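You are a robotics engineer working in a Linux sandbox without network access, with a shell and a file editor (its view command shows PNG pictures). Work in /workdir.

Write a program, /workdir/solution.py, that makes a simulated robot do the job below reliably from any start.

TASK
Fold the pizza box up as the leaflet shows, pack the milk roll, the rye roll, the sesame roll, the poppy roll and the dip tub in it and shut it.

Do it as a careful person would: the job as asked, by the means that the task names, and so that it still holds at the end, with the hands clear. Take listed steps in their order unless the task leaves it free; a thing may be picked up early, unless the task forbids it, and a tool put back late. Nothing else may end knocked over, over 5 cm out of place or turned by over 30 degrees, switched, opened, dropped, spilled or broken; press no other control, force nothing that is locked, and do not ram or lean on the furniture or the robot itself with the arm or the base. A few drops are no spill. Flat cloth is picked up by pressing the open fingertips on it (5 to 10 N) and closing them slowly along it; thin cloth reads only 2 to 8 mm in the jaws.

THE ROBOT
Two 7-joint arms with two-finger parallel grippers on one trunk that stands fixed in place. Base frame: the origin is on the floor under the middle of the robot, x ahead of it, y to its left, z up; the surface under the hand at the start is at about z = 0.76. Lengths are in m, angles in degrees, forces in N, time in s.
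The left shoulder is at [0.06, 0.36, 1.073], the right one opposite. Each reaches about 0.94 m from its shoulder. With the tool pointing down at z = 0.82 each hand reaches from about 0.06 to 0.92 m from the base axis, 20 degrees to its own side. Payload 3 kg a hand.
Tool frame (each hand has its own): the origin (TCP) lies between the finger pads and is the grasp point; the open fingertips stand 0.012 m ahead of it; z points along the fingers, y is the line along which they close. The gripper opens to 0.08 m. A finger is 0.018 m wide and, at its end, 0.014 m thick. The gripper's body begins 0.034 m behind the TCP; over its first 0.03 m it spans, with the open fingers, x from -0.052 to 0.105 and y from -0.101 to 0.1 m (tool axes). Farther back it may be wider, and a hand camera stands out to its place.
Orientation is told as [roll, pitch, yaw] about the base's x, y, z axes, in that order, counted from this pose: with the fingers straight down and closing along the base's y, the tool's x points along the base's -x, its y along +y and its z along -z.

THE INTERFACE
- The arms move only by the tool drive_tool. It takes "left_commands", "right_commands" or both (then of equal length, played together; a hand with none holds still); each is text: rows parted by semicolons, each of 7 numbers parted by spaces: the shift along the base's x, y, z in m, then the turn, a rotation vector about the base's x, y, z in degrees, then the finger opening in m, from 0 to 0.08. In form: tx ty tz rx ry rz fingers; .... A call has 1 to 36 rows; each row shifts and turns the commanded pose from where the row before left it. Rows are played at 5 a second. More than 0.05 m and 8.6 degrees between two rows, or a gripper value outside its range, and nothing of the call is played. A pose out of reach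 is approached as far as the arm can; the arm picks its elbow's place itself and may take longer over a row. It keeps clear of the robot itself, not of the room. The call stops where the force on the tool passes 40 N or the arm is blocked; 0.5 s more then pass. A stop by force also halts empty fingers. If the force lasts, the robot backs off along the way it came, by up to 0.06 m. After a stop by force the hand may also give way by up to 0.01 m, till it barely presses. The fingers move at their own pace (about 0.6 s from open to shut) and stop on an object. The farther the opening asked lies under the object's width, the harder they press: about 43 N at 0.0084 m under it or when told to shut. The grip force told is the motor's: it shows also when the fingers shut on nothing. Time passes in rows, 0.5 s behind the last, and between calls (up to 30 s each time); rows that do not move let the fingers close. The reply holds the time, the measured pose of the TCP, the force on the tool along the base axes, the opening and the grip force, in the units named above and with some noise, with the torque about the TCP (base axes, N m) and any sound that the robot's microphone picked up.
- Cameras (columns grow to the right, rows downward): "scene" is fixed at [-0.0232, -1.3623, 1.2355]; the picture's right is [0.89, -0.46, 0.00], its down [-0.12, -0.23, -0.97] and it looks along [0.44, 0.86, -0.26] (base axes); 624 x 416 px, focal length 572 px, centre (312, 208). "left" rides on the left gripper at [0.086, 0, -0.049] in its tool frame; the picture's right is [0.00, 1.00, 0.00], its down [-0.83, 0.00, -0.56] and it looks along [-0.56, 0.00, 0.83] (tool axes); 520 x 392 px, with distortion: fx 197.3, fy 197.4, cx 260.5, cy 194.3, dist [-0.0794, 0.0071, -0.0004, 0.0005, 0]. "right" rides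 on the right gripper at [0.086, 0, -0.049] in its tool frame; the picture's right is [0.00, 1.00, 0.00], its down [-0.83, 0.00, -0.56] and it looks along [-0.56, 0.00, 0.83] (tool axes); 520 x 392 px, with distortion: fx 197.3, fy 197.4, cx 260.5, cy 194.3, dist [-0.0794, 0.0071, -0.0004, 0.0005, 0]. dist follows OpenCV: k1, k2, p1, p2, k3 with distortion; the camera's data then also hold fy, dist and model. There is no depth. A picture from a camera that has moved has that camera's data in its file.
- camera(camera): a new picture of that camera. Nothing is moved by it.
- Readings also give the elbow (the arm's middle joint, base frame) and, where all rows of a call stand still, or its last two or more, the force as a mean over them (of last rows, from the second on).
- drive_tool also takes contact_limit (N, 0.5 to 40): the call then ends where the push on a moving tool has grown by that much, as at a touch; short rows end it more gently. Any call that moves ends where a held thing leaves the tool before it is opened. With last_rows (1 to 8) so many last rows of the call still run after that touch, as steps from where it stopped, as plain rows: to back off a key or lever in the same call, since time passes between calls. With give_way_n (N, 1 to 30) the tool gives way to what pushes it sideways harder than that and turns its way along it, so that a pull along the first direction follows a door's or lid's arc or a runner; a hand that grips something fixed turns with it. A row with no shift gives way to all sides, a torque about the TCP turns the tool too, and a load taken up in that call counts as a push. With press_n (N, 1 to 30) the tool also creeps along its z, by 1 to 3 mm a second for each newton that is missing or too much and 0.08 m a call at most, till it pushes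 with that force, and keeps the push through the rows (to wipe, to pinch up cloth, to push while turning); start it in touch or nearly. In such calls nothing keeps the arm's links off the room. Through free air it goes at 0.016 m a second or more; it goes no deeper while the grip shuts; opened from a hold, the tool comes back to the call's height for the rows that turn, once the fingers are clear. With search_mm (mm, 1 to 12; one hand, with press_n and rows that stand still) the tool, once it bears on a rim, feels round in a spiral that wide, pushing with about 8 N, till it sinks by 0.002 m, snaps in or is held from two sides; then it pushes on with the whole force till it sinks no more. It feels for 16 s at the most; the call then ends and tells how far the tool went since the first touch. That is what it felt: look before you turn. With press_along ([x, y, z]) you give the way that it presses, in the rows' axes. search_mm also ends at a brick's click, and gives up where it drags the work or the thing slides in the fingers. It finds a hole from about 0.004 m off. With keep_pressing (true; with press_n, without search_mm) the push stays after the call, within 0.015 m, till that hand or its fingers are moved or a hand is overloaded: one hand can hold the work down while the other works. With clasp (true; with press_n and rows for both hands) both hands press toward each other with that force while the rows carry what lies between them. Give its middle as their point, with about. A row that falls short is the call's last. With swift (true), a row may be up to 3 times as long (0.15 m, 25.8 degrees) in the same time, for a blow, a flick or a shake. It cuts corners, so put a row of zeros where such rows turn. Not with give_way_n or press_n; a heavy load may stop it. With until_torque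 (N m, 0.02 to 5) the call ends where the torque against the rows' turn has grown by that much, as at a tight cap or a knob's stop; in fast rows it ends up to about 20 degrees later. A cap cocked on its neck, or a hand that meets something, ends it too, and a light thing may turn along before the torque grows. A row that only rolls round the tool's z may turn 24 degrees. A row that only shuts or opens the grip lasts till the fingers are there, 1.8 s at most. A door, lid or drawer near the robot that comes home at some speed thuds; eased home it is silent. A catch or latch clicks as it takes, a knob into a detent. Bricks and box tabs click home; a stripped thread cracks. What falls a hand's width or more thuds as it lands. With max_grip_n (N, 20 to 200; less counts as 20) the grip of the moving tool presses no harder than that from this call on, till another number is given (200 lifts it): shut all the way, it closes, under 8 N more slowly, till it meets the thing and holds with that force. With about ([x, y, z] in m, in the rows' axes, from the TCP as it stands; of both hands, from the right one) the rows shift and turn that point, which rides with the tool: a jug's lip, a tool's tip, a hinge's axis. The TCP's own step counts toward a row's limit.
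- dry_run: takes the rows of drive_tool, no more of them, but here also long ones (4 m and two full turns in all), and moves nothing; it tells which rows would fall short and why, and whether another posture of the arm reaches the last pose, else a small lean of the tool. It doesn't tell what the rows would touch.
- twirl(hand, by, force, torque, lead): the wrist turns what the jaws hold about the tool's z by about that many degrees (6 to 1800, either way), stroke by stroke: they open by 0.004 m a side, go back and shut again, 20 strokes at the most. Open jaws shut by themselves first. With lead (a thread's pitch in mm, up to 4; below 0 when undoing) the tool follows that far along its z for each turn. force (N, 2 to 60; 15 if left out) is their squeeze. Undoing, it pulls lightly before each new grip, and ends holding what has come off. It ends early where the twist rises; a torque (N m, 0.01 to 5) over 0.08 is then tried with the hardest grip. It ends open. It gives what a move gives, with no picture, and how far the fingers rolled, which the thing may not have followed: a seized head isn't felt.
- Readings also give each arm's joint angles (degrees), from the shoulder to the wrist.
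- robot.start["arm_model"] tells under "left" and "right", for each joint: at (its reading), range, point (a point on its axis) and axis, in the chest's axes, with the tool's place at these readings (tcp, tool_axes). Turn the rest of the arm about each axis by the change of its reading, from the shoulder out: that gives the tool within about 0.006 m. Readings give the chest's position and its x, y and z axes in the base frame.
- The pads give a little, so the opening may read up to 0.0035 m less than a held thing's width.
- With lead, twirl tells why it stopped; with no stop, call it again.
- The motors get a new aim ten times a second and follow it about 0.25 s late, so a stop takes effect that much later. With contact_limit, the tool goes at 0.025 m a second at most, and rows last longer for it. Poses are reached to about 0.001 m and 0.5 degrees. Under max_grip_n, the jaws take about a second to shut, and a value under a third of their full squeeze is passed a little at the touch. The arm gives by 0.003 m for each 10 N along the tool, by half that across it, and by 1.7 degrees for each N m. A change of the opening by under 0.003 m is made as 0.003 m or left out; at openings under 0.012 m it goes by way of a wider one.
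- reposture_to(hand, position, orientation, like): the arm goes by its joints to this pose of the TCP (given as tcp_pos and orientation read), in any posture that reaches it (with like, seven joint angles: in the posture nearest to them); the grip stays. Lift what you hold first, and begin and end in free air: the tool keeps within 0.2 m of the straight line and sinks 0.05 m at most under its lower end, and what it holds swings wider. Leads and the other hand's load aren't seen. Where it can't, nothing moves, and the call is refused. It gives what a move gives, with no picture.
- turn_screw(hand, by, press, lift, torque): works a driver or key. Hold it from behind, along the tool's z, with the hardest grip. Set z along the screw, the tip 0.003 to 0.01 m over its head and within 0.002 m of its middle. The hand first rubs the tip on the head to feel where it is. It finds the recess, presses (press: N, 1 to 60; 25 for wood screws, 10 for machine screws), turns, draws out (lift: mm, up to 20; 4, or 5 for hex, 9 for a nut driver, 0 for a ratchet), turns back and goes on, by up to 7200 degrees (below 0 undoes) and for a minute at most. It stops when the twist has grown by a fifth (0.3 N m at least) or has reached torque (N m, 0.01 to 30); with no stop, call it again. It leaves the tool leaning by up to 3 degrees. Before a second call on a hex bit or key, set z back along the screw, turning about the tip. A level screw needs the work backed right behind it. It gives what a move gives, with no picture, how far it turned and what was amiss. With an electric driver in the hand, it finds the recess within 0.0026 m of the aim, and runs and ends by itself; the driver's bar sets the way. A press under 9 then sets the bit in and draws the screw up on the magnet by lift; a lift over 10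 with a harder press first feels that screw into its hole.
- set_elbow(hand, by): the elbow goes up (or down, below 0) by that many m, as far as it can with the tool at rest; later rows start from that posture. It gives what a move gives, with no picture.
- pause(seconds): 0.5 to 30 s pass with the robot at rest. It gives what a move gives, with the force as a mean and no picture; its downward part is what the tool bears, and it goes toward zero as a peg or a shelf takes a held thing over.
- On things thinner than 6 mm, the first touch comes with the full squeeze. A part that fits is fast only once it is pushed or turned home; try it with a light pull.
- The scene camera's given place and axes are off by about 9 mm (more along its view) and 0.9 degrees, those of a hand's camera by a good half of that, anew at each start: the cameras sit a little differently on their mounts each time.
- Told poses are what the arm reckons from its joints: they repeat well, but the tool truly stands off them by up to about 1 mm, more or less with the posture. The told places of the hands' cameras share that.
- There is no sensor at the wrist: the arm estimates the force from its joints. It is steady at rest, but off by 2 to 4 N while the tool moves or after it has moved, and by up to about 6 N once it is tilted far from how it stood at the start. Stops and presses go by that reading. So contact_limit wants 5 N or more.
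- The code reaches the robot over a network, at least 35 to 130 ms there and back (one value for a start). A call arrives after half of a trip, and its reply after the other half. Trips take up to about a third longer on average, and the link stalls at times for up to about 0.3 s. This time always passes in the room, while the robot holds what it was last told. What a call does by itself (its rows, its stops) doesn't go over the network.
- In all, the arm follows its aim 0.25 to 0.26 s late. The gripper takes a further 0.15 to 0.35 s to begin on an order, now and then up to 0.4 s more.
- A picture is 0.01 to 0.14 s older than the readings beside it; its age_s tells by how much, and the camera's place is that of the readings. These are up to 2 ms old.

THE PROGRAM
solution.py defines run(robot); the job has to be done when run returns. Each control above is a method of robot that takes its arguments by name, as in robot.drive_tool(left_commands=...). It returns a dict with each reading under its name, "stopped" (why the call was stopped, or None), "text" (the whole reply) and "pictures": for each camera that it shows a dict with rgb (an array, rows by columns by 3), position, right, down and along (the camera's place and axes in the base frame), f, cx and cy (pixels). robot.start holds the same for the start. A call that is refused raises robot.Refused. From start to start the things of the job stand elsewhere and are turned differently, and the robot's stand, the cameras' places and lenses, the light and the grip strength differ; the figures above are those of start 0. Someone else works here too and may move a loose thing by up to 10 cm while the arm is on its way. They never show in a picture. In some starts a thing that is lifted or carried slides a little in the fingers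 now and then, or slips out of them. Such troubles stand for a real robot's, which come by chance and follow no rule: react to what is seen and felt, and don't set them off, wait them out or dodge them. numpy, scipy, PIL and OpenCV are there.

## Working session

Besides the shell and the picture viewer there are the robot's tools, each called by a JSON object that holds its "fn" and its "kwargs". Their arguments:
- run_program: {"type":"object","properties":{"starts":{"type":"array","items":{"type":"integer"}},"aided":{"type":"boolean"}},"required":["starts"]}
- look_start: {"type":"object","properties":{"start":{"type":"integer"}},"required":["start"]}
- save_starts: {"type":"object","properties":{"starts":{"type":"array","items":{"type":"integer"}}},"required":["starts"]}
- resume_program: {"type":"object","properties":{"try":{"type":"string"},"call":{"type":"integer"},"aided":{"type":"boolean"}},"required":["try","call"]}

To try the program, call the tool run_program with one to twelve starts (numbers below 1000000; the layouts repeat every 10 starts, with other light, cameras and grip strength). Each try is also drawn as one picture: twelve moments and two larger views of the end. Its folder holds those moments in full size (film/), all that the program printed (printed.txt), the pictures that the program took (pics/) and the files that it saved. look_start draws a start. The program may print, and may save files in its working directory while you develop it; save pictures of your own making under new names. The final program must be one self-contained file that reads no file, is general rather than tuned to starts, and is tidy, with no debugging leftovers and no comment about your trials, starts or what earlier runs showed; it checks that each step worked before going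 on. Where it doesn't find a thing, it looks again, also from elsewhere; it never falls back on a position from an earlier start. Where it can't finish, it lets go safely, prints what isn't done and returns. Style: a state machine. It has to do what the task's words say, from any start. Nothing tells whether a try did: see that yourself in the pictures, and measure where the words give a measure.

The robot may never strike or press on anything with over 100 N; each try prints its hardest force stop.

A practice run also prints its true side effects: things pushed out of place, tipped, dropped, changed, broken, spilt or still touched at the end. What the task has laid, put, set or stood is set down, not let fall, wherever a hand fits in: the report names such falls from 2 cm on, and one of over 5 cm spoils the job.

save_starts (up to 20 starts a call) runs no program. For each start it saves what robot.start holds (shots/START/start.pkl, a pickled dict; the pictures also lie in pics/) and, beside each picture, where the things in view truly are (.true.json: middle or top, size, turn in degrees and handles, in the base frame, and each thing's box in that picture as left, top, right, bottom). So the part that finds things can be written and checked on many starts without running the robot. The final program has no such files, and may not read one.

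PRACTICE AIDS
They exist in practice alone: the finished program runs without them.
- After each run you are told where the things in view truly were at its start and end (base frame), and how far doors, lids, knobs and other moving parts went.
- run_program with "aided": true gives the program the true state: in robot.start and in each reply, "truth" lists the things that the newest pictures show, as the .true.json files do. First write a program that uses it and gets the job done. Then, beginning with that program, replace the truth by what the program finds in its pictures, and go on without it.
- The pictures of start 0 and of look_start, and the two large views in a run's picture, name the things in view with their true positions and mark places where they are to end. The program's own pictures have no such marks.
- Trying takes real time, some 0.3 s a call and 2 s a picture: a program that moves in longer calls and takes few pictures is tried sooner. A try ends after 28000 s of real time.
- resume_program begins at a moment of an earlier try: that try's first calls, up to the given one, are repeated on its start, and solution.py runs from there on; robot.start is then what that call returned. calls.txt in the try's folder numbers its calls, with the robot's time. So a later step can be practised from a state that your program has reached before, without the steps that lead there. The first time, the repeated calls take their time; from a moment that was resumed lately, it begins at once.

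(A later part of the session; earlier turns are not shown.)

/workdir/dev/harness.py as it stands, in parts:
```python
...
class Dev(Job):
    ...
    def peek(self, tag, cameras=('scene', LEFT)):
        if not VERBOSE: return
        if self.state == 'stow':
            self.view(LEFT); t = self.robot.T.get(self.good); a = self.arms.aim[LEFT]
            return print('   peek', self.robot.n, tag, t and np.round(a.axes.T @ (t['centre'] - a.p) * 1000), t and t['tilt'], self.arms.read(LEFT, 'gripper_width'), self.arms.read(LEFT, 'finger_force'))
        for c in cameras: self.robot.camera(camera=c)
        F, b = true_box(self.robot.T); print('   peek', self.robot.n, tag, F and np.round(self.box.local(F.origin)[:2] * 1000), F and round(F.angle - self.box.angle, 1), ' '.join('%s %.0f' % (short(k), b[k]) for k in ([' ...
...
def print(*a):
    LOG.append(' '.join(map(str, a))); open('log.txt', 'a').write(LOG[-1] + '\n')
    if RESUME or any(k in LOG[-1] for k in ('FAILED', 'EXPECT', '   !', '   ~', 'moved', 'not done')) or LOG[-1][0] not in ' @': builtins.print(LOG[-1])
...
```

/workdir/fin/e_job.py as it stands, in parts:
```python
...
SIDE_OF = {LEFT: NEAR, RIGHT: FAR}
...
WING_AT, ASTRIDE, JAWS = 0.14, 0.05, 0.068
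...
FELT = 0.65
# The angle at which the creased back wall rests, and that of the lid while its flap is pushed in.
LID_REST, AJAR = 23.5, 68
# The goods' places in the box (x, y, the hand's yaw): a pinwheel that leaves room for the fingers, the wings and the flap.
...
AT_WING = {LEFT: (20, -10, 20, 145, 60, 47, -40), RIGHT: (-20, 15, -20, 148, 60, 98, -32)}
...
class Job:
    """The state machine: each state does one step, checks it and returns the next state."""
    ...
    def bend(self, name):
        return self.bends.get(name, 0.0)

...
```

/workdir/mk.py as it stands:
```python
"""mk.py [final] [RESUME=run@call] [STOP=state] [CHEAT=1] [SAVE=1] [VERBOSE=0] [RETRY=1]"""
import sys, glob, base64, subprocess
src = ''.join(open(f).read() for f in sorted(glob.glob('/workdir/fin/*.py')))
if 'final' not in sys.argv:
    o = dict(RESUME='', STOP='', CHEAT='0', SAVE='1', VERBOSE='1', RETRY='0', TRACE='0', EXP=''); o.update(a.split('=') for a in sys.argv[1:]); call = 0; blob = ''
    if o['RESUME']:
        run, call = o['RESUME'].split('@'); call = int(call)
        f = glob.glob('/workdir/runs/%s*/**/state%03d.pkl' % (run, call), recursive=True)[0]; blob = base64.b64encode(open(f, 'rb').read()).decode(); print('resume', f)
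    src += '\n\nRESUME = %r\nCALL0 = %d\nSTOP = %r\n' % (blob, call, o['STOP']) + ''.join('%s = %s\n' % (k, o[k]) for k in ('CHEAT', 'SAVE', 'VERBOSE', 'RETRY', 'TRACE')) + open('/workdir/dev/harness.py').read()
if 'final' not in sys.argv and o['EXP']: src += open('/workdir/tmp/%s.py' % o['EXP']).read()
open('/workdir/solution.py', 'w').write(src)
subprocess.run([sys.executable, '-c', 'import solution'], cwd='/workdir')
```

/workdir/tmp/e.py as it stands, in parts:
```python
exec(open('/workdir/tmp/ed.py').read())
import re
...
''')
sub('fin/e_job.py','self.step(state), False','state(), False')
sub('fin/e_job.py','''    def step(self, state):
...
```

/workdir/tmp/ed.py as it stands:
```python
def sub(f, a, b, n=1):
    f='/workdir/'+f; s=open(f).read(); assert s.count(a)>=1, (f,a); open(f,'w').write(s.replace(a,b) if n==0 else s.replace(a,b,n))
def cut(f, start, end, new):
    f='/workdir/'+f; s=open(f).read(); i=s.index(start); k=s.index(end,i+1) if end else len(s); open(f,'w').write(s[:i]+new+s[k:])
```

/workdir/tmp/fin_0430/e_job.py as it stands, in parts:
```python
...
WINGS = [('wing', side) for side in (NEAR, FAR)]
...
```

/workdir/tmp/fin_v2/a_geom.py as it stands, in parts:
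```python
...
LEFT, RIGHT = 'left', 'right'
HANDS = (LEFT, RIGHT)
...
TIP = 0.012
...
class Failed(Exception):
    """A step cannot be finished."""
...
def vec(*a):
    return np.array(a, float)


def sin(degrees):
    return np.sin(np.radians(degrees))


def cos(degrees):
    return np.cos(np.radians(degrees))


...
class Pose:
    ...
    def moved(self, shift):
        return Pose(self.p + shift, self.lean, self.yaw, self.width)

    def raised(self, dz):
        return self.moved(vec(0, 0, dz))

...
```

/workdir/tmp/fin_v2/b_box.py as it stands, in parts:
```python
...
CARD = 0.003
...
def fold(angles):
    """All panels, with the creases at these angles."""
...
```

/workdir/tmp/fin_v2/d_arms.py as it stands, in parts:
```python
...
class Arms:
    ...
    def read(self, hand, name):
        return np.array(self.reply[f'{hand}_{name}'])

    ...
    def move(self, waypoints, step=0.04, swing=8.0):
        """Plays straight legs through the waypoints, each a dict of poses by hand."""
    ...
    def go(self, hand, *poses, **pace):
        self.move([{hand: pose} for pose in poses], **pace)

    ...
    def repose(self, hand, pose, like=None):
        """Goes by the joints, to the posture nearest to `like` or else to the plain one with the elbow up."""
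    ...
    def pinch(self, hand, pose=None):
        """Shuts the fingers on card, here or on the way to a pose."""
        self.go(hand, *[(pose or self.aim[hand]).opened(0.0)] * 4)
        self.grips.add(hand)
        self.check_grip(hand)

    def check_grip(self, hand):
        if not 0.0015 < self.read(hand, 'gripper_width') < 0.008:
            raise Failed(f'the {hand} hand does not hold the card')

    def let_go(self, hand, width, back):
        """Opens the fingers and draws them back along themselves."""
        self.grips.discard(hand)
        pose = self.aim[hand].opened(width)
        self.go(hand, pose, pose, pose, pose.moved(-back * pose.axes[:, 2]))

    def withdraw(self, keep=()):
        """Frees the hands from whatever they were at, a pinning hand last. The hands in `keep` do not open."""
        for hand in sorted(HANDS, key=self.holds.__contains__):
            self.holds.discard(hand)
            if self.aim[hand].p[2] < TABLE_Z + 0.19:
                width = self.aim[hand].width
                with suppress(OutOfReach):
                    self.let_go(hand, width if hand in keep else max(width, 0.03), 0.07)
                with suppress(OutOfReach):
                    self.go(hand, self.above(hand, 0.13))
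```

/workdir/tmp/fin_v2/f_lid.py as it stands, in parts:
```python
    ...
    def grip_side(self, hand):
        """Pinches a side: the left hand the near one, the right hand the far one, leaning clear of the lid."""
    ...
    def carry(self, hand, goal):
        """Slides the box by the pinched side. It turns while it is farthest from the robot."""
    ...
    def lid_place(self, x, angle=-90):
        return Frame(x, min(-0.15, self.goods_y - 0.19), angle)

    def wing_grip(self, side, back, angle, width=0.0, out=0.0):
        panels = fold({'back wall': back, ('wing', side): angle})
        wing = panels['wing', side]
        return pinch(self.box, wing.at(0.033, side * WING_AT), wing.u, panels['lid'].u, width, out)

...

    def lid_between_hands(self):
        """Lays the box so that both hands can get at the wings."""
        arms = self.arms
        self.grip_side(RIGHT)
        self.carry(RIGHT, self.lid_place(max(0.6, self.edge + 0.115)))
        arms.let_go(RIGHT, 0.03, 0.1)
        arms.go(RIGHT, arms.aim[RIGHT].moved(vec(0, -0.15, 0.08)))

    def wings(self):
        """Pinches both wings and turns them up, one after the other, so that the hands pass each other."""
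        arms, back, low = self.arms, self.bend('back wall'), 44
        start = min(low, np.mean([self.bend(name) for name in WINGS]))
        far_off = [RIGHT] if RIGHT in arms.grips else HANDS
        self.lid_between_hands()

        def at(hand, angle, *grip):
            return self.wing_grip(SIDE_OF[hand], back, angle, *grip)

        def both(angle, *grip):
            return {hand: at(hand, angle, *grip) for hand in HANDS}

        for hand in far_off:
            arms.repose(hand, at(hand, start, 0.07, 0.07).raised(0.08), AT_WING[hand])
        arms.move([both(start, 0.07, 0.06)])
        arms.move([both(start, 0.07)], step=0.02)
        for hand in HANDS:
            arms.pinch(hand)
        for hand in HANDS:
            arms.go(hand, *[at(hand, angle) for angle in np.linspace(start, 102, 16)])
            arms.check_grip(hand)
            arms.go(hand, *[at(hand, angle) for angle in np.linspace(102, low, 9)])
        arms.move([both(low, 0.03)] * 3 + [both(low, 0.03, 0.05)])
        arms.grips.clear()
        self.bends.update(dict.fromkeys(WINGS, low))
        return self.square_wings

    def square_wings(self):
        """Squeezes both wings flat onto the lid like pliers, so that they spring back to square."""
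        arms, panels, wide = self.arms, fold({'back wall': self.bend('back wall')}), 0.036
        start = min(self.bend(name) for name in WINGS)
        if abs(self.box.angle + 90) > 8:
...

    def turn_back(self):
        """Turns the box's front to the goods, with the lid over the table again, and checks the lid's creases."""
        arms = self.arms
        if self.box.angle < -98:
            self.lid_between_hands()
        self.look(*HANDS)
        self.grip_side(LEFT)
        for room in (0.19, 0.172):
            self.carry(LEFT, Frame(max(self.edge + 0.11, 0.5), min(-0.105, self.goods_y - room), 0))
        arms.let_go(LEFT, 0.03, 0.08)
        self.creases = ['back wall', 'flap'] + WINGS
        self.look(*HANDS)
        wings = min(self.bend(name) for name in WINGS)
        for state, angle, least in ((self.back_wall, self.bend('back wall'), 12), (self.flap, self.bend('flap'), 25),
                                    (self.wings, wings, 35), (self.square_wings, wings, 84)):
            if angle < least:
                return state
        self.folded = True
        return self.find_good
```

View /workdir/runs/115_start3094/film.png

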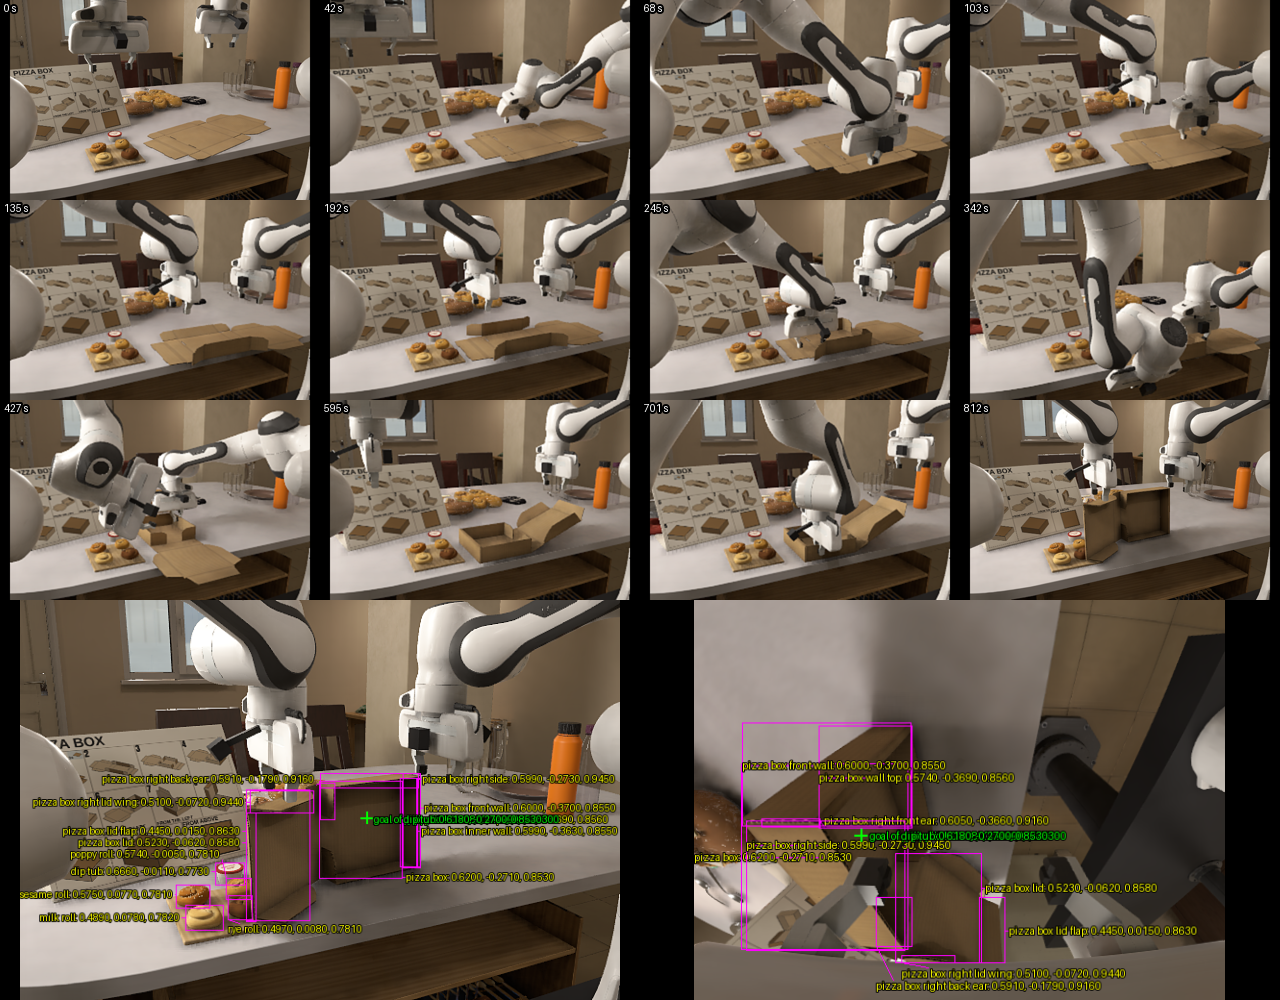

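```bash
cd /workdir; python mk.py RESUME=115_start3094@226 STOP=turn_back TRACE=3 SAVE=0; cat runs/115_start3094/log.txt | sed -n 32,36p; grep -h "look" runs/115_start3067/log.txt | sed -n 14,22p | cut -c1-160
```

```text
resume /workdir/runs/115_start3094/state226.pkl
@204 back_wall
   look 212 (0.642 -0.202 -90.0) err 0.6 -0.0 0.4 161/164 | 
@219 flap
@226 wings
@239 square_wings
   look 174 (0.451 -0.150 -1.1) err -0.3 -0.4 0.1 84/85 | fw 40/?
   look 200 (0.452 -0.150 -0.9) err -0.4 -0.6 -0.0 197/204 | 
   look 208 (0.641 -0.152 -90.0) err 3.0 -0.9 0.2 157/158 | 
   look 246 (0.606 -0.144 -90.0) err -0.9 -0.5 0.4 324/328 | bw 24/23
   look 258 (0.509 -0.104 0.0) err -1.7 -0.4 -0.0 257/303 | bw 21/? flap 52/50 wn 95/93 wf 93/93
   look 447 (0.510 -0.105 0.0) err -2.0 -0.3 -0.5 258/304 | bw 22/? lid -1/-2
   look 471 (0.515 -0.105 -0.3) err -1.8 -0.3 0.3 334/380 | bw 87/? lid 90/93
```

{"fn": "resume_program", "kwargs": {"try": "115_start3094", "call": 226, "aided": true}}

```text
start 3094: the program ran to its end; ended at 568 s after 186 calls; force stops 0; side effects: none; picture: runs/116_start3094/film.png
truly, at the start (base frame, m): pizza box middle [0.563, -0.32, 0.761], turned -164.0 degrees; milk roll middle [0.487, 0.072, 0.782], turned -90.0 degrees; pizza box inside top [0.564, -0.322, 0.763], turned -164.0 degrees; rye roll middle [0.487, -0.012, 0.781], turned -65.0 degrees; sesame roll middle [0.573, 0.072, 0.781], turned -40.0 degrees; poppy roll middle [0.573, -0.012, 0.781], turned -15.0 degrees; dip tub middle [0.666, -0.011, 0.773], turned -77.0 degrees; bread board middle [0.53, 0.03, 0.764], turned -90.0 degrees; pizza box right side middle [0.449, -0.352, 0.761], turned to 0.0 degrees (shut 90.0, open 0.0); pizza box right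 back ear middle [0.483, -0.47, 0.761], turned to 0.0 degrees (shut 90.0, open 0.0); pizza box back wall middle [0.596, -0.439, 0.761], turned to -0.0 degrees (shut 90.0, open 0.0); pizza box right front ear middle [0.417, -0.234, 0.761], turned to -0.0 degrees (shut 90.0, open 0.0); pizza box inner wall middle [0.514, -0.144, 0.761], turned to 0.0 degrees (shut 90.0, open 0.0); pizza box front wall middle [0.53, -0.201, 0.761], turned to -0.0 degrees (shut 90.0, open 0.0); pizza box wall top middle [0.522, -0.172, 0.761], turned to -0.0 degrees (shut 90.0, open 0.0); pizza box left side middle [0.677, -0.288, 0.761], turned to 0.0 degrees (shut 90.0, open 0.0)
truly, at the end (base frame, m): pizza box middle [0.605, -0.194, 0.761], turned 90.0 degrees; milk roll middle [0.487, 0.072, 0.782], turned -90.0 degrees; rye roll middle [0.487, -0.012, 0.781], turned -65.0 degrees; sesame roll middle [0.573, 0.072, 0.781], turned -40.0 degrees; poppy roll middle [0.573, -0.012, 0.781], turned -15.0 degrees; dip tub middle [0.666, -0.011, 0.773], turned -77.0 degrees; pizza box right lid wing middle [0.377, -0.113, 0.835], turned to 101.4 degrees (shut 90.0, open 0.0); pizza box left lid wing middle [0.378, -0.279, 0.835], turned to 101.3 degrees (shut 90.0, open 0.0); pizza box lid flap middle [0.281, -0.197, 0.867], turned to 49.2 degrees (shut 90.0, open 0.0); pizza box lid middle [0.374, -0.196, 0.814], turned to -2.6 degrees (shut 90.0, open 0.0); pizza box right back ear middle [0.509, -0.132, 0.788], turned to 84.7 degrees (shut 90.0, open 0.0); bread board middle [0.53, 0.03, 0.764], turned -90.0 degrees; pizza box left back ear middle [0.511, -0.257, 0.788], turned to 86.7 degrees (shut 90.0, open 0.0); pizza box back wall middle [0.484, -0.195, 0.772], turned to 23.1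 degrees (shut 90.0, open 0.0); pizza box right side middle [0.605, -0.102, 0.788], turned to 89.5 degrees (shut 90.0, open 0.0); pizza box left side middle [0.606, -0.286, 0.788], turned to 89.8 degrees (shut 90.0, open 0.0)
truly, parts that move: pizza box right side turns from 90 (shut) to 0 (open) degrees: 0 at the start, 0 to 155.4 on the way, 89.5 at the end; pizza box right back ear turns from 90 (shut) to 0 (open) degrees: 0 at the start, -60.2 to 161.7 on the way, 84.7 at the end; pizza box back wall turns from 90 (shut) to 0 (open) degrees: -0 at the start, -2 to 26.2 on the way, 23.1 at the end; pizza box right front ear turns from 90 (shut) to 0 (open) degrees: -0 at the start, -52.6 to 162.7 on the way, 89.6 at the end; pizza box inner wall turns from 90 (shut) to 0 (open) degrees: 0 at the start, 0 to 112.1 on the way, 91 at the end; pizza box front wall turns from 90 (shut) to 0 (open) degrees: -0 at the start, -0.1 to 90.5 on the way, 89.5 at the end; pizza box wall top turns from 90 (shut) to 0 (open) degrees: -0 at the start, -0 to 97.1 on the way, 88.2 at the end; pizza box left side turns from 90 (shut) to 0 (open) degrees: 0 at the start, -0.1 to 156.4 on the way, 89.8 at the end
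-1.  2.  1.]
   peek 349 lr 9/33 w 0.0353 0.0353 [3. 2.] -0.2 bw 24 lid -1 flap 50 wn 67 wf 70 [-0.  4. -0.] [-1. -0.  0.]
   peek 352 lr 12/33 w 0.0350 0.0350 [2. 3.] -0.2 bw 24 lid -2 flap 50 wn 92 wf 93 [-1.  4. -1.] [-1. -3.  0.]
   peek 355 lr 15/33 w 0.0353 0.0350 [0. 3.] 0.2 bw 24 lid -2 flap 50 wn 98 wf 99 [-1.  5.  2.] [-1. -2.  1.]
   peek 358 lr 18/33 w 0.0353 0.0350 [0. 3.] 0.0 bw 25 lid -2 flap 50 wn 98 wf 98 [ 0.  4. -1.] [-1. -3.  2.]
   peek 361 lr 21/33 w 0.0353 0.0353 [1. 3.] -0.0 bw 24 lid -2 flap 50 wn 98 wf 98 [-2.  3.  0.] [-1. -2.  2.]
   peek 364 lr 24/33 w 0.0353 0.0353 [-0.  2.] 0.1 bw 24 lid -2 flap 50 wn 98 wf 98 [-1.  4. -1.] [-1. -2.  2.]
   peek 367 lr 27/33 w 0.0356 0.0353 [1. 2.] -0.1 bw 24 lid -2 flap 50 wn 98 wf 98 [-2.  4. -0.] [-2. -1.  3.]
   peek 370 lr 30/33 w 0.0356 0.0353 [-0.  2.] 0.1 bw 24 lid -2 flap 50 wn 98 wf 98 [ 0.  4. -0.] [-1. -0.  3.]
   peek 373 lr 33/33 w 0.0356 0.0356 [1. 2.] -0.0 bw 24 lid -2 flap 50 wn 100 wf 99 [-2.  4.  1.] [-1. -3.  3.]
   peek 376 lr 3/13 w 0.0248 0.0248 [-0.  3.] -0.0 bw 23 lid 0 flap 50 wn 123 wf 123 [-0.  5.  0.] [-3. -2.  4.]
   peek 379 lr 6/13 w 0.0238 0.0238 [-1.  3.] 0.2 bw 24 lid -0 flap 50 wn 135 wf 131 [-0.  7.  1.] [-2. -4.  5.]
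   peek 382 lr 9/13 w 0.0241 0.0241 [-5.  3.] -0.2 bw 24 lid -1 flap 49 wn 152 wf 146 [-1.  3.  2.] [-3. -1.  4.]
   peek 385 lr 12/13 w 0.0083 0.0069 [-5.  4.] -0.1 bw 26 lid -3 flap 49 wn 172 wf 172 [0. 1. 2.] [-2.  1.  4.]
   peek 388 lr 13/13 w 0.0083 0.0069 [-5.  4.] -0.2 bw 26 lid -3 flap 49 wn 172 wf 172 [0. 1. 2.] [-2.  1.  4.]
   peek 391 lr 3/22 w 0.0696 0.0703 [-7.  5.] 0.2 bw 22 lid -3 flap 49 wn 101 wf 101 [-2.  0.  0.] [-2.  2.  4.]
   peek 394 lr 6/22 w 0.0696 0.0703 [-7.  5.] 0.2 bw 23 lid -3 flap 49 wn 101 wf 101 [-0.  0. -1.] [-2.  3.  3.]
   peek 397 lr 9/22 w 0.0696 0.0703 [-7.  5.] 0.2 bw 23 lid -3 flap 49 wn 101 wf 101 [ 0. -1.  1.] [-2.  2.  4.]
   peek 400 lr 12/22 w 0.0356 0.0363 [-7.  5.] 0.2 bw 23 lid -3 flap 49 wn 101 wf 101 [-0.  0.  1.] [-2.  2.  3.]
   peek 403 lr 15/22 w 0.0356 0.0363 [-7.  5.] 0.2 bw 23 lid -3 flap 49 wn 101 wf 101 [-0.  0. -1.] [-1.  3.  2.]
   peek 406 lr 18/22 w 0.0356 0.0363 [-7.  5.] 0.2 bw 23 lid -3 flap 49 wn 101 wf 101 [ 0. -0.  0.] [-2.  1.  2.]
   peek 409 lr 21/22 w 0.0356 0.0363 [-7.  5.] 0.2 bw 23 lid -3 flap 49 wn 101 wf 101 [-1.  1. -1.] [-2.  2.  2.]
   peek 412 lr 22/22 w 0.0356 0.0363 [-7.  5.] 0.2 bw 23 lid -3 flap 49 wn 101 wf 101 [-0. -0. -1.] [-2.  1.  1.]
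@412 turn_back
```

```bash
cd /workdir; cat > tmp/x30.py <<'E'
def exp(job):
    arms = job.arms; move = arms.move; depth = [0]
    def spy(waypoints, *a, **k):
        depth[0] += 1
        try: return move(waypoints, *a, **k)
        finally:
            depth[0] -= 1
            if not depth[0] and len(waypoints) > 8: job.peek('%d w %.4f %.4f' % (len(waypoints), *[arms.read(h, 'gripper_width') for h in HANDS]), ('scene', LEFT, RIGHT))
    arms.move = spy
    job.peek('begin', ('scene', LEFT, RIGHT))
    try: Job.square_wings(job)
    except Failed as e: print('FAILED', e)
E
python mk.py RESUME=115_start3094@239 EXP=x30 SAVE=0; sed -n 1,60p runs/116_start3094/log.txt | cut -c1-150 | head -40
```

```text
resume /workdir/runs/115_start3094/state239.pkl
@226 wings
   peek 237 l 3/31 w 0.0026 0.0026 [0. 0.] -0.8 bw 24 lid -1 flap 50 wn 6 wf 0 [-1.  0.  2.] [-2.  3.  4.]
   peek 240 l 6/31 w 0.0026 0.0026 [1. 0.] -1.1 bw 24 lid -0 flap 50 wn 15 wf 1 [-1. -1.  1.] [-2.  2.  3.]
   peek 243 l 9/31 w 0.0026 0.0026 [1. 1.] -1.2 bw 24 lid 0 flap 50 wn 24 wf 1 [-2. -0.  0.] [-3.  2.  4.]
   peek 246 l 12/31 w 0.0026 0.0026 [2. 1.] -1.1 bw 23 lid 0 flap 50 wn 35 wf 1 [-1.  2.  2.] [-2.  2.  2.]
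   peek 249 l 15/31 w 0.0026 0.0026 [2. 1.] -1.2 bw 23 lid 0 flap 50 wn 45 wf 2 [1. 2. 2.] [-2.  1.  3.]
   peek 252 l 18/31 w 0.0026 0.0026 [2. 1.] -1.1 bw 23 lid 0 flap 50 wn 55 wf 2 [-2.  2. -0.] [-3.  1.  3.]
   peek 255 l 21/31 w 0.0026 0.0026 [2. 2.] -1.1 bw 24 lid 0 flap 50 wn 65 wf 2 [0. 5. 1.] [-2. -2.  3.]
   peek 258 l 24/31 w 0.0026 0.0026 [3. 2.] -1.3 bw 23 lid 0 flap 50 wn 76 wf 2 [0. 5. 1.] [-1. -3.  3.]
   peek 261 l 27/31 w 0.0026 0.0026 [3. 2.] -1.2 bw 23 lid 0 flap 50 wn 86 wf 2 [-1.  7.  0.] [-1. -3.  4.]
   peek 264 l 30/31 w 0.0026 0.0026 [2. 2.] -1.0 bw 23 lid 0 flap 50 wn 97 wf 2 [-0.  8.  1.] [-1. -4.  4.]
   peek 267 l 31/31 w 0.0026 0.0026 [3. 2.] -1.0 bw 23 lid 0 flap 50 wn 101 wf 1 [-0.  9. -0.] [-2. -4.  4.]
   peek 270 l 3/17 w 0.0026 0.0026 [2. 1.] -1.0 bw 24 lid -0 flap 50 wn 94 wf 1 [ 1.  9. -2.] [-3. -4.  4.]
   peek 273 l 6/17 w 0.0026 0.0026 [2. 2.] -1.1 bw 24 lid -0 flap 50 wn 83 wf 1 [-1.  7. -1.] [-0. -3.  4.]
   peek 276 l 9/17 w 0.0026 0.0026 [1. 1.] -1.0 bw 24 lid -0 flap 50 wn 72 wf 1 [-1.  5. -1.] [-1. -2.  4.]
   peek 279 l 12/17 w 0.0026 0.0026 [1. 1.] -1.0 bw 24 lid -1 flap 50 wn 61 wf 1 [0. 2. 0.] [-1. -1.  3.]
   peek 282 l 15/17 w 0.0026 0.0026 [1. 1.] -1.0 bw 24 lid -1 flap 50 wn 50 wf 1 [-0.  3.  0.] [-2. -1.  3.]
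   peek 285 l 17/17 w 0.0026 0.0026 [1. 1.] -0.9 bw 24 lid -0 flap 50 wn 43 wf 1 [-1.  4. -0.] [-2.  0.  4.]
   peek 288 r 3/31 w 0.0026 0.0026 [-0.  1.] -0.8 bw 25 lid -1 flap 50 wn 43 wf 7 [-1.  4.  0.] [-2. -1.  6.]
   peek 291 r 6/31 w 0.0026 0.0026 [-0.  1.] -0.8 bw 24 lid -1 flap 50 wn 43 wf 16 [-3.  3. -0.] [-1.  0.  5.]
   peek 294 r 9/31 w 0.0026 0.0026 [0. 1.] -1.0 bw 24 lid -1 flap 50 wn 43 wf 26 [-1.  0. -1.] [0. 1. 5.]
   peek 297 r 12/31 w 0.0026 0.0026 [0. 1.] -1.0 bw 23 lid 0 flap 50 wn 43 wf 37 [-2.  3. -2.] [-1.  0.  4.]
   peek 300 r 15/31 w 0.0026 0.0026 [0. 1.] -1.0 bw 23 lid 0 flap 50 wn 42 wf 48 [-2.  1.  0.] [-1.  0.  4.]
   peek 303 r 18/31 w 0.0026 0.0026 [0. 2.] -1.0 bw 22 lid 1 flap 50 wn 42 wf 58 [-0.  0. -1.] [-1.  0.  4.]
   peek 306 r 21/31 w 0.0026 0.0026 [2. 2.] -1.0 bw 22 lid 2 flap 50 wn 42 wf 68 [-2. -2. -1.] [0. 2. 3.]
   peek 309 r 24/31 w 0.0026 0.0026 [2. 1.] -1.2 bw 22 lid 2 flap 50 wn 42 wf 79 [-2. -3. -3.] [1. 2. 2.]
   peek 312 r 27/31 w 0.0026 0.0026 [2. 2.] -1.1 bw 22 lid 2 flap 50 wn 42 wf 89 [-1. -6. -3.] [-1.  5.  3.]
   peek 315 r 30/31 w 0.0026 0.0026 [2. 2.] -1.1 bw 22 lid 2 flap 50 wn 41 wf 99 [-1. -5. -4.] [-1.  5.  4.]
   peek 318 r 31/31 w 0.0026 0.0026 [2. 2.] -1.1 bw 22 lid 2 flap 50 wn 41 wf 102 [-2. -4. -2.] [-1.  5.  1.]
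   peek 321 r 3/17 w 0.0026 0.0026 [3. 2.] -1.1 bw 22 lid 2 flap 50 wn 41 wf 95 [-3. -4. -1.] [-2.  4.  3.]
   peek 324 r 6/17 w 0.0026 0.0026 [2. 2.] -1.0 bw 22 lid 3 flap 50 wn 41 wf 85 [-2. -3. -0.] [-0.  5.  2.]
   peek 327 r 9/17 w 0.0026 0.0026 [2. 2.] -1.1 bw 22 lid 2 flap 50 wn 41 wf 74 [-2. -3. -1.] [-1.  5.  3.]
   peek 330 r 12/17 w 0.0026 0.0026 [2. 1.] -1.0 bw 22 lid 2 flap 50 wn 42 wf 64 [-2. -1. -0.] [1. 2. 3.]
   peek 333 r 15/17 w 0.0026 0.0026 [1. 1.] -1.0 bw 22 lid 2 flap 50 wn 42 wf 53 [-2.  1. -0.] [-1.  2.  3.]
   peek 336 r 17/17 w 0.0026 0.0026 [1. 2.] -1.0 bw 22 lid 2 flap 50 wn 42 wf 46 [-1. -0. -0.] [-0.  1.  4.]
@337 square_wings
   peek 343 lr 3/33 w 0.0356 0.0356 [1. 1.] -0.8 bw 23 lid -1 flap 50 wn 42 wf 45 [-1.  0. -1.] [-2.  0.  2.]
   peek 346 lr 6/33 w 0.0356 0.0356 [2. 2.] -0.2 bw 24 lid -1 flap 50 wn 43 wf 45 [-1.  0. -1.] [-1.  2.  1.]
   peek 349 lr 9/33 w 0.0353 0.0353 [3. 2.] -0.2 bw 24 lid -1 flap 50 wn 67 wf 70 [-0.  4. -0.] [-1. -0.  0.]
   peek 352 lr 12/33 w 0.0350 0.0350 [2. 3.] -0.2 bw 24 lid -2 flap 50 wn 92 wf 93 [-1.  4. -1.] [-1. -3.  0.]
```

{"fn": "resume_program", "kwargs": {"try": "115_start3094", "call": 239, "aided": true}}

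```text
start 3094: the program ran to its end; ended at 527 s after 15 calls; force stops 0; side effects: none; picture: runs/117_start3094/film.png
truly, at the start (base frame, m): pizza box middle [0.563, -0.32, 0.761], turned -164.0 degrees; milk roll middle [0.487, 0.072, 0.782], turned -90.0 degrees; pizza box inside top [0.564, -0.322, 0.763], turned -164.0 degrees; rye roll middle [0.487, -0.012, 0.781], turned -65.0 degrees; sesame roll middle [0.573, 0.072, 0.781], turned -40.0 degrees; poppy roll middle [0.573, -0.012, 0.781], turned -15.0 degrees; dip tub middle [0.666, -0.011, 0.773], turned -77.0 degrees; bread board middle [0.53, 0.03, 0.764], turned -90.0 degrees; pizza box right side middle [0.449, -0.352, 0.761], turned to 0.0 degrees (shut 90.0, open 0.0); pizza box right back ear middle [0.483, -0.47, 0.761], turned to 0.0 degrees (shut 90.0, open 0.0); pizza box back wall middle [0.596, -0.439, 0.761], turned to -0.0 degrees (shut 90.0, open 0.0); pizza box right front ear middle [0.417, -0.234, 0.761], turned to -0.0 degrees (shut 90.0, open 0.0); pizza box inner wall middle [0.514, -0.144, 0.761], turned to 0.0 degrees (shut 90.0, open 0.0); pizza box front wall middle [0.53, -0.201, 0.761], turned to -0.0 degrees (shut 90.0, open 0.0); pizza box wall top middle [0.522, -0.172, 0.761], turned to -0.0 degrees (shut 90.0, open 0.0); pizza box left side middle [0.677, -0.288, 0.761], turned to 0.0 degrees (shut 90.0, open 0.0)
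truly, at the end (base frame, m): pizza box middle [0.606, -0.195, 0.761], turned 90.0 degrees; milk roll middle [0.487, 0.072, 0.782], turned -90.0 degrees; pizza box inside top [0.604, -0.195, 0.763], turned 90.0 degrees; rye roll middle [0.487, -0.012, 0.781], turned -65.0 degrees; sesame roll middle [0.573, 0.072, 0.781], turned -40.0 degrees; poppy roll middle [0.573, -0.012, 0.781], turned -15.0 degrees; dip tub middle [0.666, -0.011, 0.773], turned -77.0 degrees; pizza box right lid wing middle [0.378, -0.111, 0.835], turned to 93.0 degrees (shut 90.0, open 0.0); pizza box left lid wing middle [0.379, -0.282, 0.835], turned to 92.9 degrees (shut 90.0, open 0.0); pizza box lid flap middle [0.282, -0.197, 0.867], turned to 49.3 degrees (shut 90.0, open 0.0); pizza box lid middle [0.375, -0.196, 0.814], turned to -2.4 degrees (shut 90.0, open 0.0); pizza box right back ear middle [0.51, -0.133, 0.788], turned to 84.8 degrees (shut 90.0, open 0.0); bread board middle [0.53, 0.03, 0.764], turned -90.0 degrees; pizza box left back ear middle [0.512, -0.258, 0.788], turned to 86.7 degrees (shut 90.0, open 0.0); pizza box back wall middle [0.485, -0.196, 0.772], turned to 22.8 degrees (shut 90.0, open 0.0); pizza box right side middle [0.606, -0.103, 0.788], turned to 89.6 degrees (shut 90.0, open 0.0)
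truly, parts that move: pizza box right side turns from 90 (shut) to 0 (open) degrees: 0 at the start, 0 to 89.6 on the way, 89.6 at the end; pizza box right back ear turns from 90 (shut) to 0 (open) degrees: 0 at the start, 0 to 85.2 on the way, 84.8 at the end; pizza box back wall turns from 90 (shut) to 0 (open) degrees: -0 at the start, -0 to 25.1 on the way, 22.8 at the end; pizza box right front ear turns from 90 (shut) to 0 (open) degrees: -0 at the start, -0 to 89.6 on the way, 89.6 at the end; pizza box inner wall turns from 90 (shut) to 0 (open) degrees: 0 at the start, 0 to 91 on the way, 91 at the end; pizza box front wall turns from 90 (shut) to 0 (open) degrees: -0 at the start, -0 to -0 on the way, -0 at the end; pizza box wall top turns from 90 (shut) to 0 (open) degrees: -0 at the start, -0 to 88.2 on the way, 88.2 at the end; pizza box left side turns from 90 (shut) to 0 (open) degrees: 0 at the start, 0 to 89.9 on the way, 89.9 at the end
   peek 242 begin [0. 1.] -0.7 bw 23 lid -1 flap 50 wn 42 wf 46 [ 0. -2. -1.] [-1.  2.  2.]
   peek 249 21 w 0.0356 0.0356 [-3.  3.] 0.2 bw 24 lid -2 flap 50 wn 106 wf 97 [-0.  5.  2.] [-1. -5.  2.]
   peek 253 13 w 0.0083 0.0059 [-8.  6.] 0.0 bw 25 lid -2 flap 49 wn 172 wf 172 [ 1.  5. -0.] [-2. -2.  5.]
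```

```bash
cd /workdir; cp -r fin tmp/fin_v3
cat > tmp/e1.py <<'E'
exec(open('/workdir/tmp/ed.py').read())
cut('fin/f_lid.py', '    def lid_between_hands(self):', '    def turn_back(self):', '''    def lid_between_hands(self):
        """Lays the box so that both hands can get at the wings."""
        arms = self.arms
        self.grip_side(RIGHT)
        self.carry(RIGHT, self.lid_place(max(0.6, self.edge + 0.115)))
        arms.let_go(RIGHT, 0.03, 0.1)
        arms.go(RIGHT, arms.aim[RIGHT].moved(vec(0, -0.15, 0.08)))

    def wings(self):
        """Pinches both wings and turns them up, one after the other, so that the hands pass each other."""
        arms, back = self.arms, self.bend('back wall')
        starts = {hand: min(self.bend(('wing', side)), 60) for hand, side in SIDE_OF.items()}
        far_off = [RIGHT] if RIGHT in arms.grips else HANDS
        self.lid_between_hands()

        def at(hand, angle, *grip):
            return self.wing_grip(SIDE_OF[hand], back, angle, *grip)

        for hand in far_off:
            arms.repose(hand, at(hand, starts[hand], 0.07, 0.07).raised(0.08), AT_WING[hand])
        arms.move([{hand: at(hand, starts[hand], 0.07, 0.06) for hand in HANDS}])
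        arms.move([{hand: at(hand, starts[hand], 0.07) for hand in HANDS}], step=0.02)
        for hand in HANDS:
            arms.pinch(hand)
        for hand in HANDS:
            arms.go(hand, *[at(hand, angle) for angle in np.linspace(starts[hand], 102, 16)])
            arms.check_grip(hand)
            arms.go(hand, *[at(hand, angle) for angle in np.linspace(102, WING_REST, 9)])
        self.bends.update(dict.fromkeys(WINGS, WING_REST))
        return self.square_wings

    def square_wings(self):
        """Each hand in turn squeezes its wing flat like pliers, so that it springs back to square. The other holds the lid."""
        arms, panels, wide = self.arms, fold({'back wall': self.bend('back wall')}), 0.036

        def at(hand, slope, out, up, width=wide, on=0.014):
            """The point `on` behind the upper fingertip lies `out` from and `up` over the wing's hinge."""
            wing = panels['wing', SIDE_OF[hand]]
            back, across = cos(slope) * wing.u + sin(slope) * wing.n, cos(slope) * wing.n - sin(slope) * wing.u
            tips = wing.at(out, SIDE_OF[hand] * WING_AT, up) - across * (width / 2 + on)
            return pinch(self.box, tips, back, panels['lid'].u, width, TIP)

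        def edge(hand, angle, gap=0.0):
            return at(hand, 70, 0.045 * cos(angle) + CARD / 2 + gap, 0.045 * sin(angle) - np.interp(angle, (50, 90), (0.016, 0.012)))

        def face(hand, angle, slope):
            return at(hand, slope, 0.034 * cos(angle) + CARD / 2, 0.034 * sin(angle))

        def jaws(hand, out, width, middle=0.01):
            return at(hand, 0, out, middle + width / 2, width, 0.0)

        clear = {hand: at(hand, 70, 0.08, 0.12, on=0.0) for hand in HANDS}
        for hand in HANDS:
            arms.let_go(hand, 0.03, 0.05)
            arms.go(hand, clear[hand])
            arms.repose(hand, clear[hand], AT_WING[hand])
            arms.go(hand, at(hand, 70, 0.06, 0.06), edge(hand, WING_REST, 0.012),
                    *[edge(hand, angle) for angle in np.linspace(WING_REST, 90, 7)],
                    face(hand, 96, 70), *[face(hand, 102, slope) for slope in np.linspace(70, 0, 11)])
            arms.go(hand, jaws(hand, -0.011, wide, 0.006), jaws(hand, -0.016, wide), *[jaws(hand, -0.016, 0.024)] * 3,
                    *[jaws(hand, out, 0.024) for out in (-0.022, -0.028, -0.034, -0.04)],
                    *[jaws(hand, -0.04, 0.0)] * 3, jaws(hand, -0.04, 0.0, CARD / 2))
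            if not 0.004 < arms.read(hand, 'gripper_width') < 0.012:
                raise Failed('a wing has slipped past the fingers')
        ways_out = [[jaws(hand, -0.04, 0.07)] * 3 + [jaws(hand, -0.04, 0.07, 0.026)] * 2
                    + [jaws(hand, 0.025, 0.07, 0.026), at(hand, 30, 0.06, 0.06, on=0.0), clear[hand]] for hand in HANDS]
        arms.move([dict(zip(HANDS, poses)) for poses in zip(*ways_out)], step=0.02)
        self.bends.update(dict.fromkeys(WINGS, 93))
        return self.turn_back

''')
sub('fin/f_lid.py', '''        for state, angle, least in ((self.back_wall, self.bend('back wall'), 12), (self.flap, self.bend('flap'), 25),
                                    (self.wings, wings, 35), (self.square_wings, wings, 84)):
''', '''        for state, angle, least in ((self.back_wall, self.bend('back wall'), 12), (self.flap, self.bend('flap'), 25),
                                    (self.wings, wings, 84)):
''')
sub('fin/e_job.py', '''# The angle at which the creased back wall rests, and that of the lid while its flap is pushed in.
LID_REST, AJAR = 23.5, 68''', '''# The angles at which the back wall and a wing rest after a first creasing, and that of the lid while its flap is pushed in.
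LID_REST, WING_REST, AJAR = 23.5, 44, 68''')
sub('fin/d_arms.py', 'max(width, 0.03), 0.07)', 'max(width, 0.068), 0.07)')
E
python tmp/e1.py; python dev/dry.py 0123456789 2>&1 | tail -40; python - <<'E'
import re
s=open('/workdir/tmp/x30.py').read().replace("try: Job.square_wings(job)","try: Job.wings(job); Job.square_wings(job); job.peek('end', ('scene', LEFT, RIGHT))")
open('/workdir/tmp/x30.py','w').write(s)
E
python mk.py RESUME=115_start3094@226 EXP=x30 SAVE=0
```

```text
time 771.0000000000233
== layout 2
inner_wall   | gap=-3(hand/hand inner_wall+48)
lock_tabs    | gap=7(hand/hand look+8<lock_tabs+23)
flap         | ml=8(j4 flap+13)
time 774.2000000000239
== layout 3
inner_wall   | gap=-3(hand/hand inner_wall+48)
lock_tabs    | gap=7(hand/hand look+8<lock_tabs+23)
flap         | ml=8(j4 flap+13)
time 771.4000000000235
== layout 4
inner_wall   | gap=-3(hand/hand inner_wall+48)
lock_tabs    | gap=7(hand/hand look+8<lock_tabs+23)
time 771.8000000000236
== layout 5
inner_wall   | gap=-3(hand/hand inner_wall+48)
lock_tabs    | gap=7(hand/hand look+8<lock_tabs+23)
flap         | ml=8(j4 flap+13)
time 760.8000000000213
== layout 6
inner_wall   | gap=-3(hand/hand inner_wall+48)
lock_tabs    | gap=7(hand/hand look+8<lock_tabs+23)
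flap         | ml=8(j4 flap+13)
time 773.8000000000239
== layout 7
inner_wall   | gap=-3(hand/hand inner_wall+48)
lock_tabs    | gap=7(hand/hand look+8<lock_tabs+23)
flap         | ml=8(j4 flap+13)
time 770.0000000000231
== layout 8
inner_wall   | gap=-3(hand/hand inner_wall+48)
lock_tabs    | gap=7(hand/hand look+8<lock_tabs+23)
flap         | ml=8(j4 flap+13)
time 760.6000000000214
== layout 9
inner_wall   | gap=-3(hand/hand inner_wall+48)
lock_tabs    | gap=7(hand/hand look+8<lock_tabs+23)
flap         | ml=8(j4 flap+13)
time 770.8000000000233
resume /workdir/runs/115_start3094/state226.pkl
```

{"fn": "resume_program", "kwargs": {"try": "115_start3094", "call": 226, "aided": true}}

```text
start 3094: the program ran to its end; ended at 551 s after 56 calls; force stops 0; side effects: none; picture: runs/118_start3094/film.png
truly, at the start (base frame, m): pizza box middle [0.563, -0.32, 0.761], turned -164.0 degrees; milk roll middle [0.487, 0.072, 0.782], turned -90.0 degrees; pizza box inside top [0.564, -0.322, 0.763], turned -164.0 degrees; rye roll middle [0.487, -0.012, 0.781], turned -65.0 degrees; sesame roll middle [0.573, 0.072, 0.781], turned -40.0 degrees; poppy roll middle [0.573, -0.012, 0.781], turned -15.0 degrees; dip tub middle [0.666, -0.011, 0.773], turned -77.0 degrees; bread board middle [0.53, 0.03, 0.764], turned -90.0 degrees; pizza box right side middle [0.449, -0.352, 0.761], turned to 0.0 degrees (shut 90.0, open 0.0); pizza box right back ear middle [0.483, -0.47, 0.761], turned to 0.0 degrees (shut 90.0, open 0.0); pizza box back wall middle [0.596, -0.439, 0.761], turned to -0.0 degrees (shut 90.0, open 0.0); pizza box right front ear middle [0.417, -0.234, 0.761], turned to -0.0 degrees (shut 90.0, open 0.0); pizza box inner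 wall middle [0.514, -0.144, 0.761], turned to 0.0 degrees (shut 90.0, open 0.0); pizza box front wall middle [0.53, -0.201, 0.761], turned to -0.0 degrees (shut 90.0, open 0.0); pizza box wall top middle [0.522, -0.172, 0.761], turned to -0.0 degrees (shut 90.0, open 0.0); pizza box left side middle [0.677, -0.288, 0.761], turned to 0.0 degrees (shut 90.0, open 0.0)
truly, at the end (base frame, m): pizza box middle [0.602, -0.201, 0.761], turned 90.0 degrees; milk roll middle [0.487, 0.072, 0.782], turned -90.0 degrees; rye roll middle [0.487, -0.012, 0.781], turned -65.0 degrees; sesame roll middle [0.573, 0.072, 0.781], turned -40.0 degrees; poppy roll middle [0.573, -0.012, 0.781], turned -15.0 degrees; dip tub middle [0.666, -0.011, 0.773], turned -77.0 degrees; pizza box left lid wing middle [0.376, -0.285, 0.836], turned to 101.3 degrees (shut 90.0, open 0.0); pizza box right lid wing middle [0.374, -0.12, 0.836], turned to 103.7 degrees (shut 90.0, open 0.0); pizza box lid flap middle [0.279, -0.203, 0.869], turned to 49.5 degrees (shut 90.0, open 0.0); pizza box lid middle [0.371, -0.202, 0.815], turned to -1.8 degrees (shut 90.0, open 0.0); pizza box right back ear middle [0.505, -0.139, 0.788], turned to 84.7 degrees (shut 90.0, open 0.0); pizza box left back ear middle [0.507, -0.264, 0.788], turned to 86.7 degrees (shut 90.0, open 0.0); bread board middle [0.53, 0.03, 0.764], turned -90.0 degrees; pizza box back wall middle [0.481, -0.202, 0.772], turned to 23.0 degrees (shut 90.0, open 0.0); pizza box right side middle [0.601, -0.109, 0.788], turned to 89.5 degrees (shut 90.0, open 0.0); pizza box left side middle [0.603, -0.292, 0.788], turned to 89.8 degrees (shut 90.0, open 0.0)
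truly, parts that move: pizza box right side turns from 90 (shut) to 0 (open) degrees: 0 at the start, 0 to 89.6 on the way, 89.5 at the end; pizza box right back ear turns from 90 (shut) to 0 (open) degrees: 0 at the start, 0 to 85.2 on the way, 84.7 at the end; pizza box back wall turns from 90 (shut) to 0 (open) degrees: -0 at the start, -0 to 24.5 on the way, 23 at the end; pizza box right front ear turns from 90 (shut) to 0 (open) degrees: -0 at the start, -0 to 89.6 on the way, 89.6 at the end; pizza box inner wall turns from 90 (shut) to 0 (open) degrees: 0 at the start, 0 to 91.1 on the way, 91.1 at the end; pizza box front wall turns from 90 (shut) to 0 (open) degrees: -0 at the start, -0 to 89.5 on the way, 89.5 at the end; pizza box wall top turns from 90 (shut) to 0 (open) degrees: -0 at the start, -0 to 88.2 on the way, 88.2 at the end; pizza box left side turns from 90 (shut) to 0 (open) degrees: 0 at the start, 0 to 89.9 on the way, 89.8 at the end
   peek 229 begin [-1. -0.] -0.2 bw 24 flap 50 wn 8 [-2.  1. -1.] [-2.  1.  0.]
   peek 233 9 w 0.0297 0.0026 [ 18. -68.] 14.7 bw 24 wn 8 [0. 1. 1.] [-2. -1.  2.]
   peek 244 16 w 0.0026 0.0026 [3. 2.] -0.9 bw 23 lid 1 flap 50 wn 100 wf 1 [-1.  6.  1.] [-1. -1.  3.]
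   peek 248 9 w 0.0026 0.0026 [0. 0.] -0.8 bw 23 lid 0 flap 50 wn 43 wf 1 [-1.  2. -0.] [-2. -1.  5.]
   peek 252 16 w 0.0026 0.0026 [2. 1.] -0.8 bw 22 lid 2 flap 50 wn 42 wf 102 [-1. -3. -2.] [-2.  4.  3.]
   peek 256 9 w 0.0026 0.0026 [1. 1.] -0.8 bw 22 lid 2 flap 50 wn 42 wf 46 [-1. -1.  0.] [-1.  1.  3.]
   peek 263 21 w 0.0356 0.0026 [1. 0.] -0.2 bw 23 lid -0 flap 50 wn 100 wf 46 [-0.  6.  1.] [-1. -5.  3.]
   peek 267 13 w 0.0079 0.0026 [1. 1.] -0.3 bw 23 lid 0 flap 50 wn 172 wf 45 [-0.  4. -1.] [-2. -2.  3.]
   peek 274 21 w 0.0079 0.0356 [1. 1.] -0.3 bw 24 lid -1 flap 50 wn 172 wf 97 [-2.  6.  2.] [-2. -4.  3.]
   peek 278 13 w 0.0083 0.0076 [-1.  1.] 0.0 lid 0 flap 50 wn 172 wf 172 [-2.  5.  1.] [-2. -1.  4.]
   peek 282 end [-1.  2.] 0.3 bw 23 lid -2 flap 50 wn 104 wf 101 [-1. -0. -2.] [-1.  1.  1.]
```

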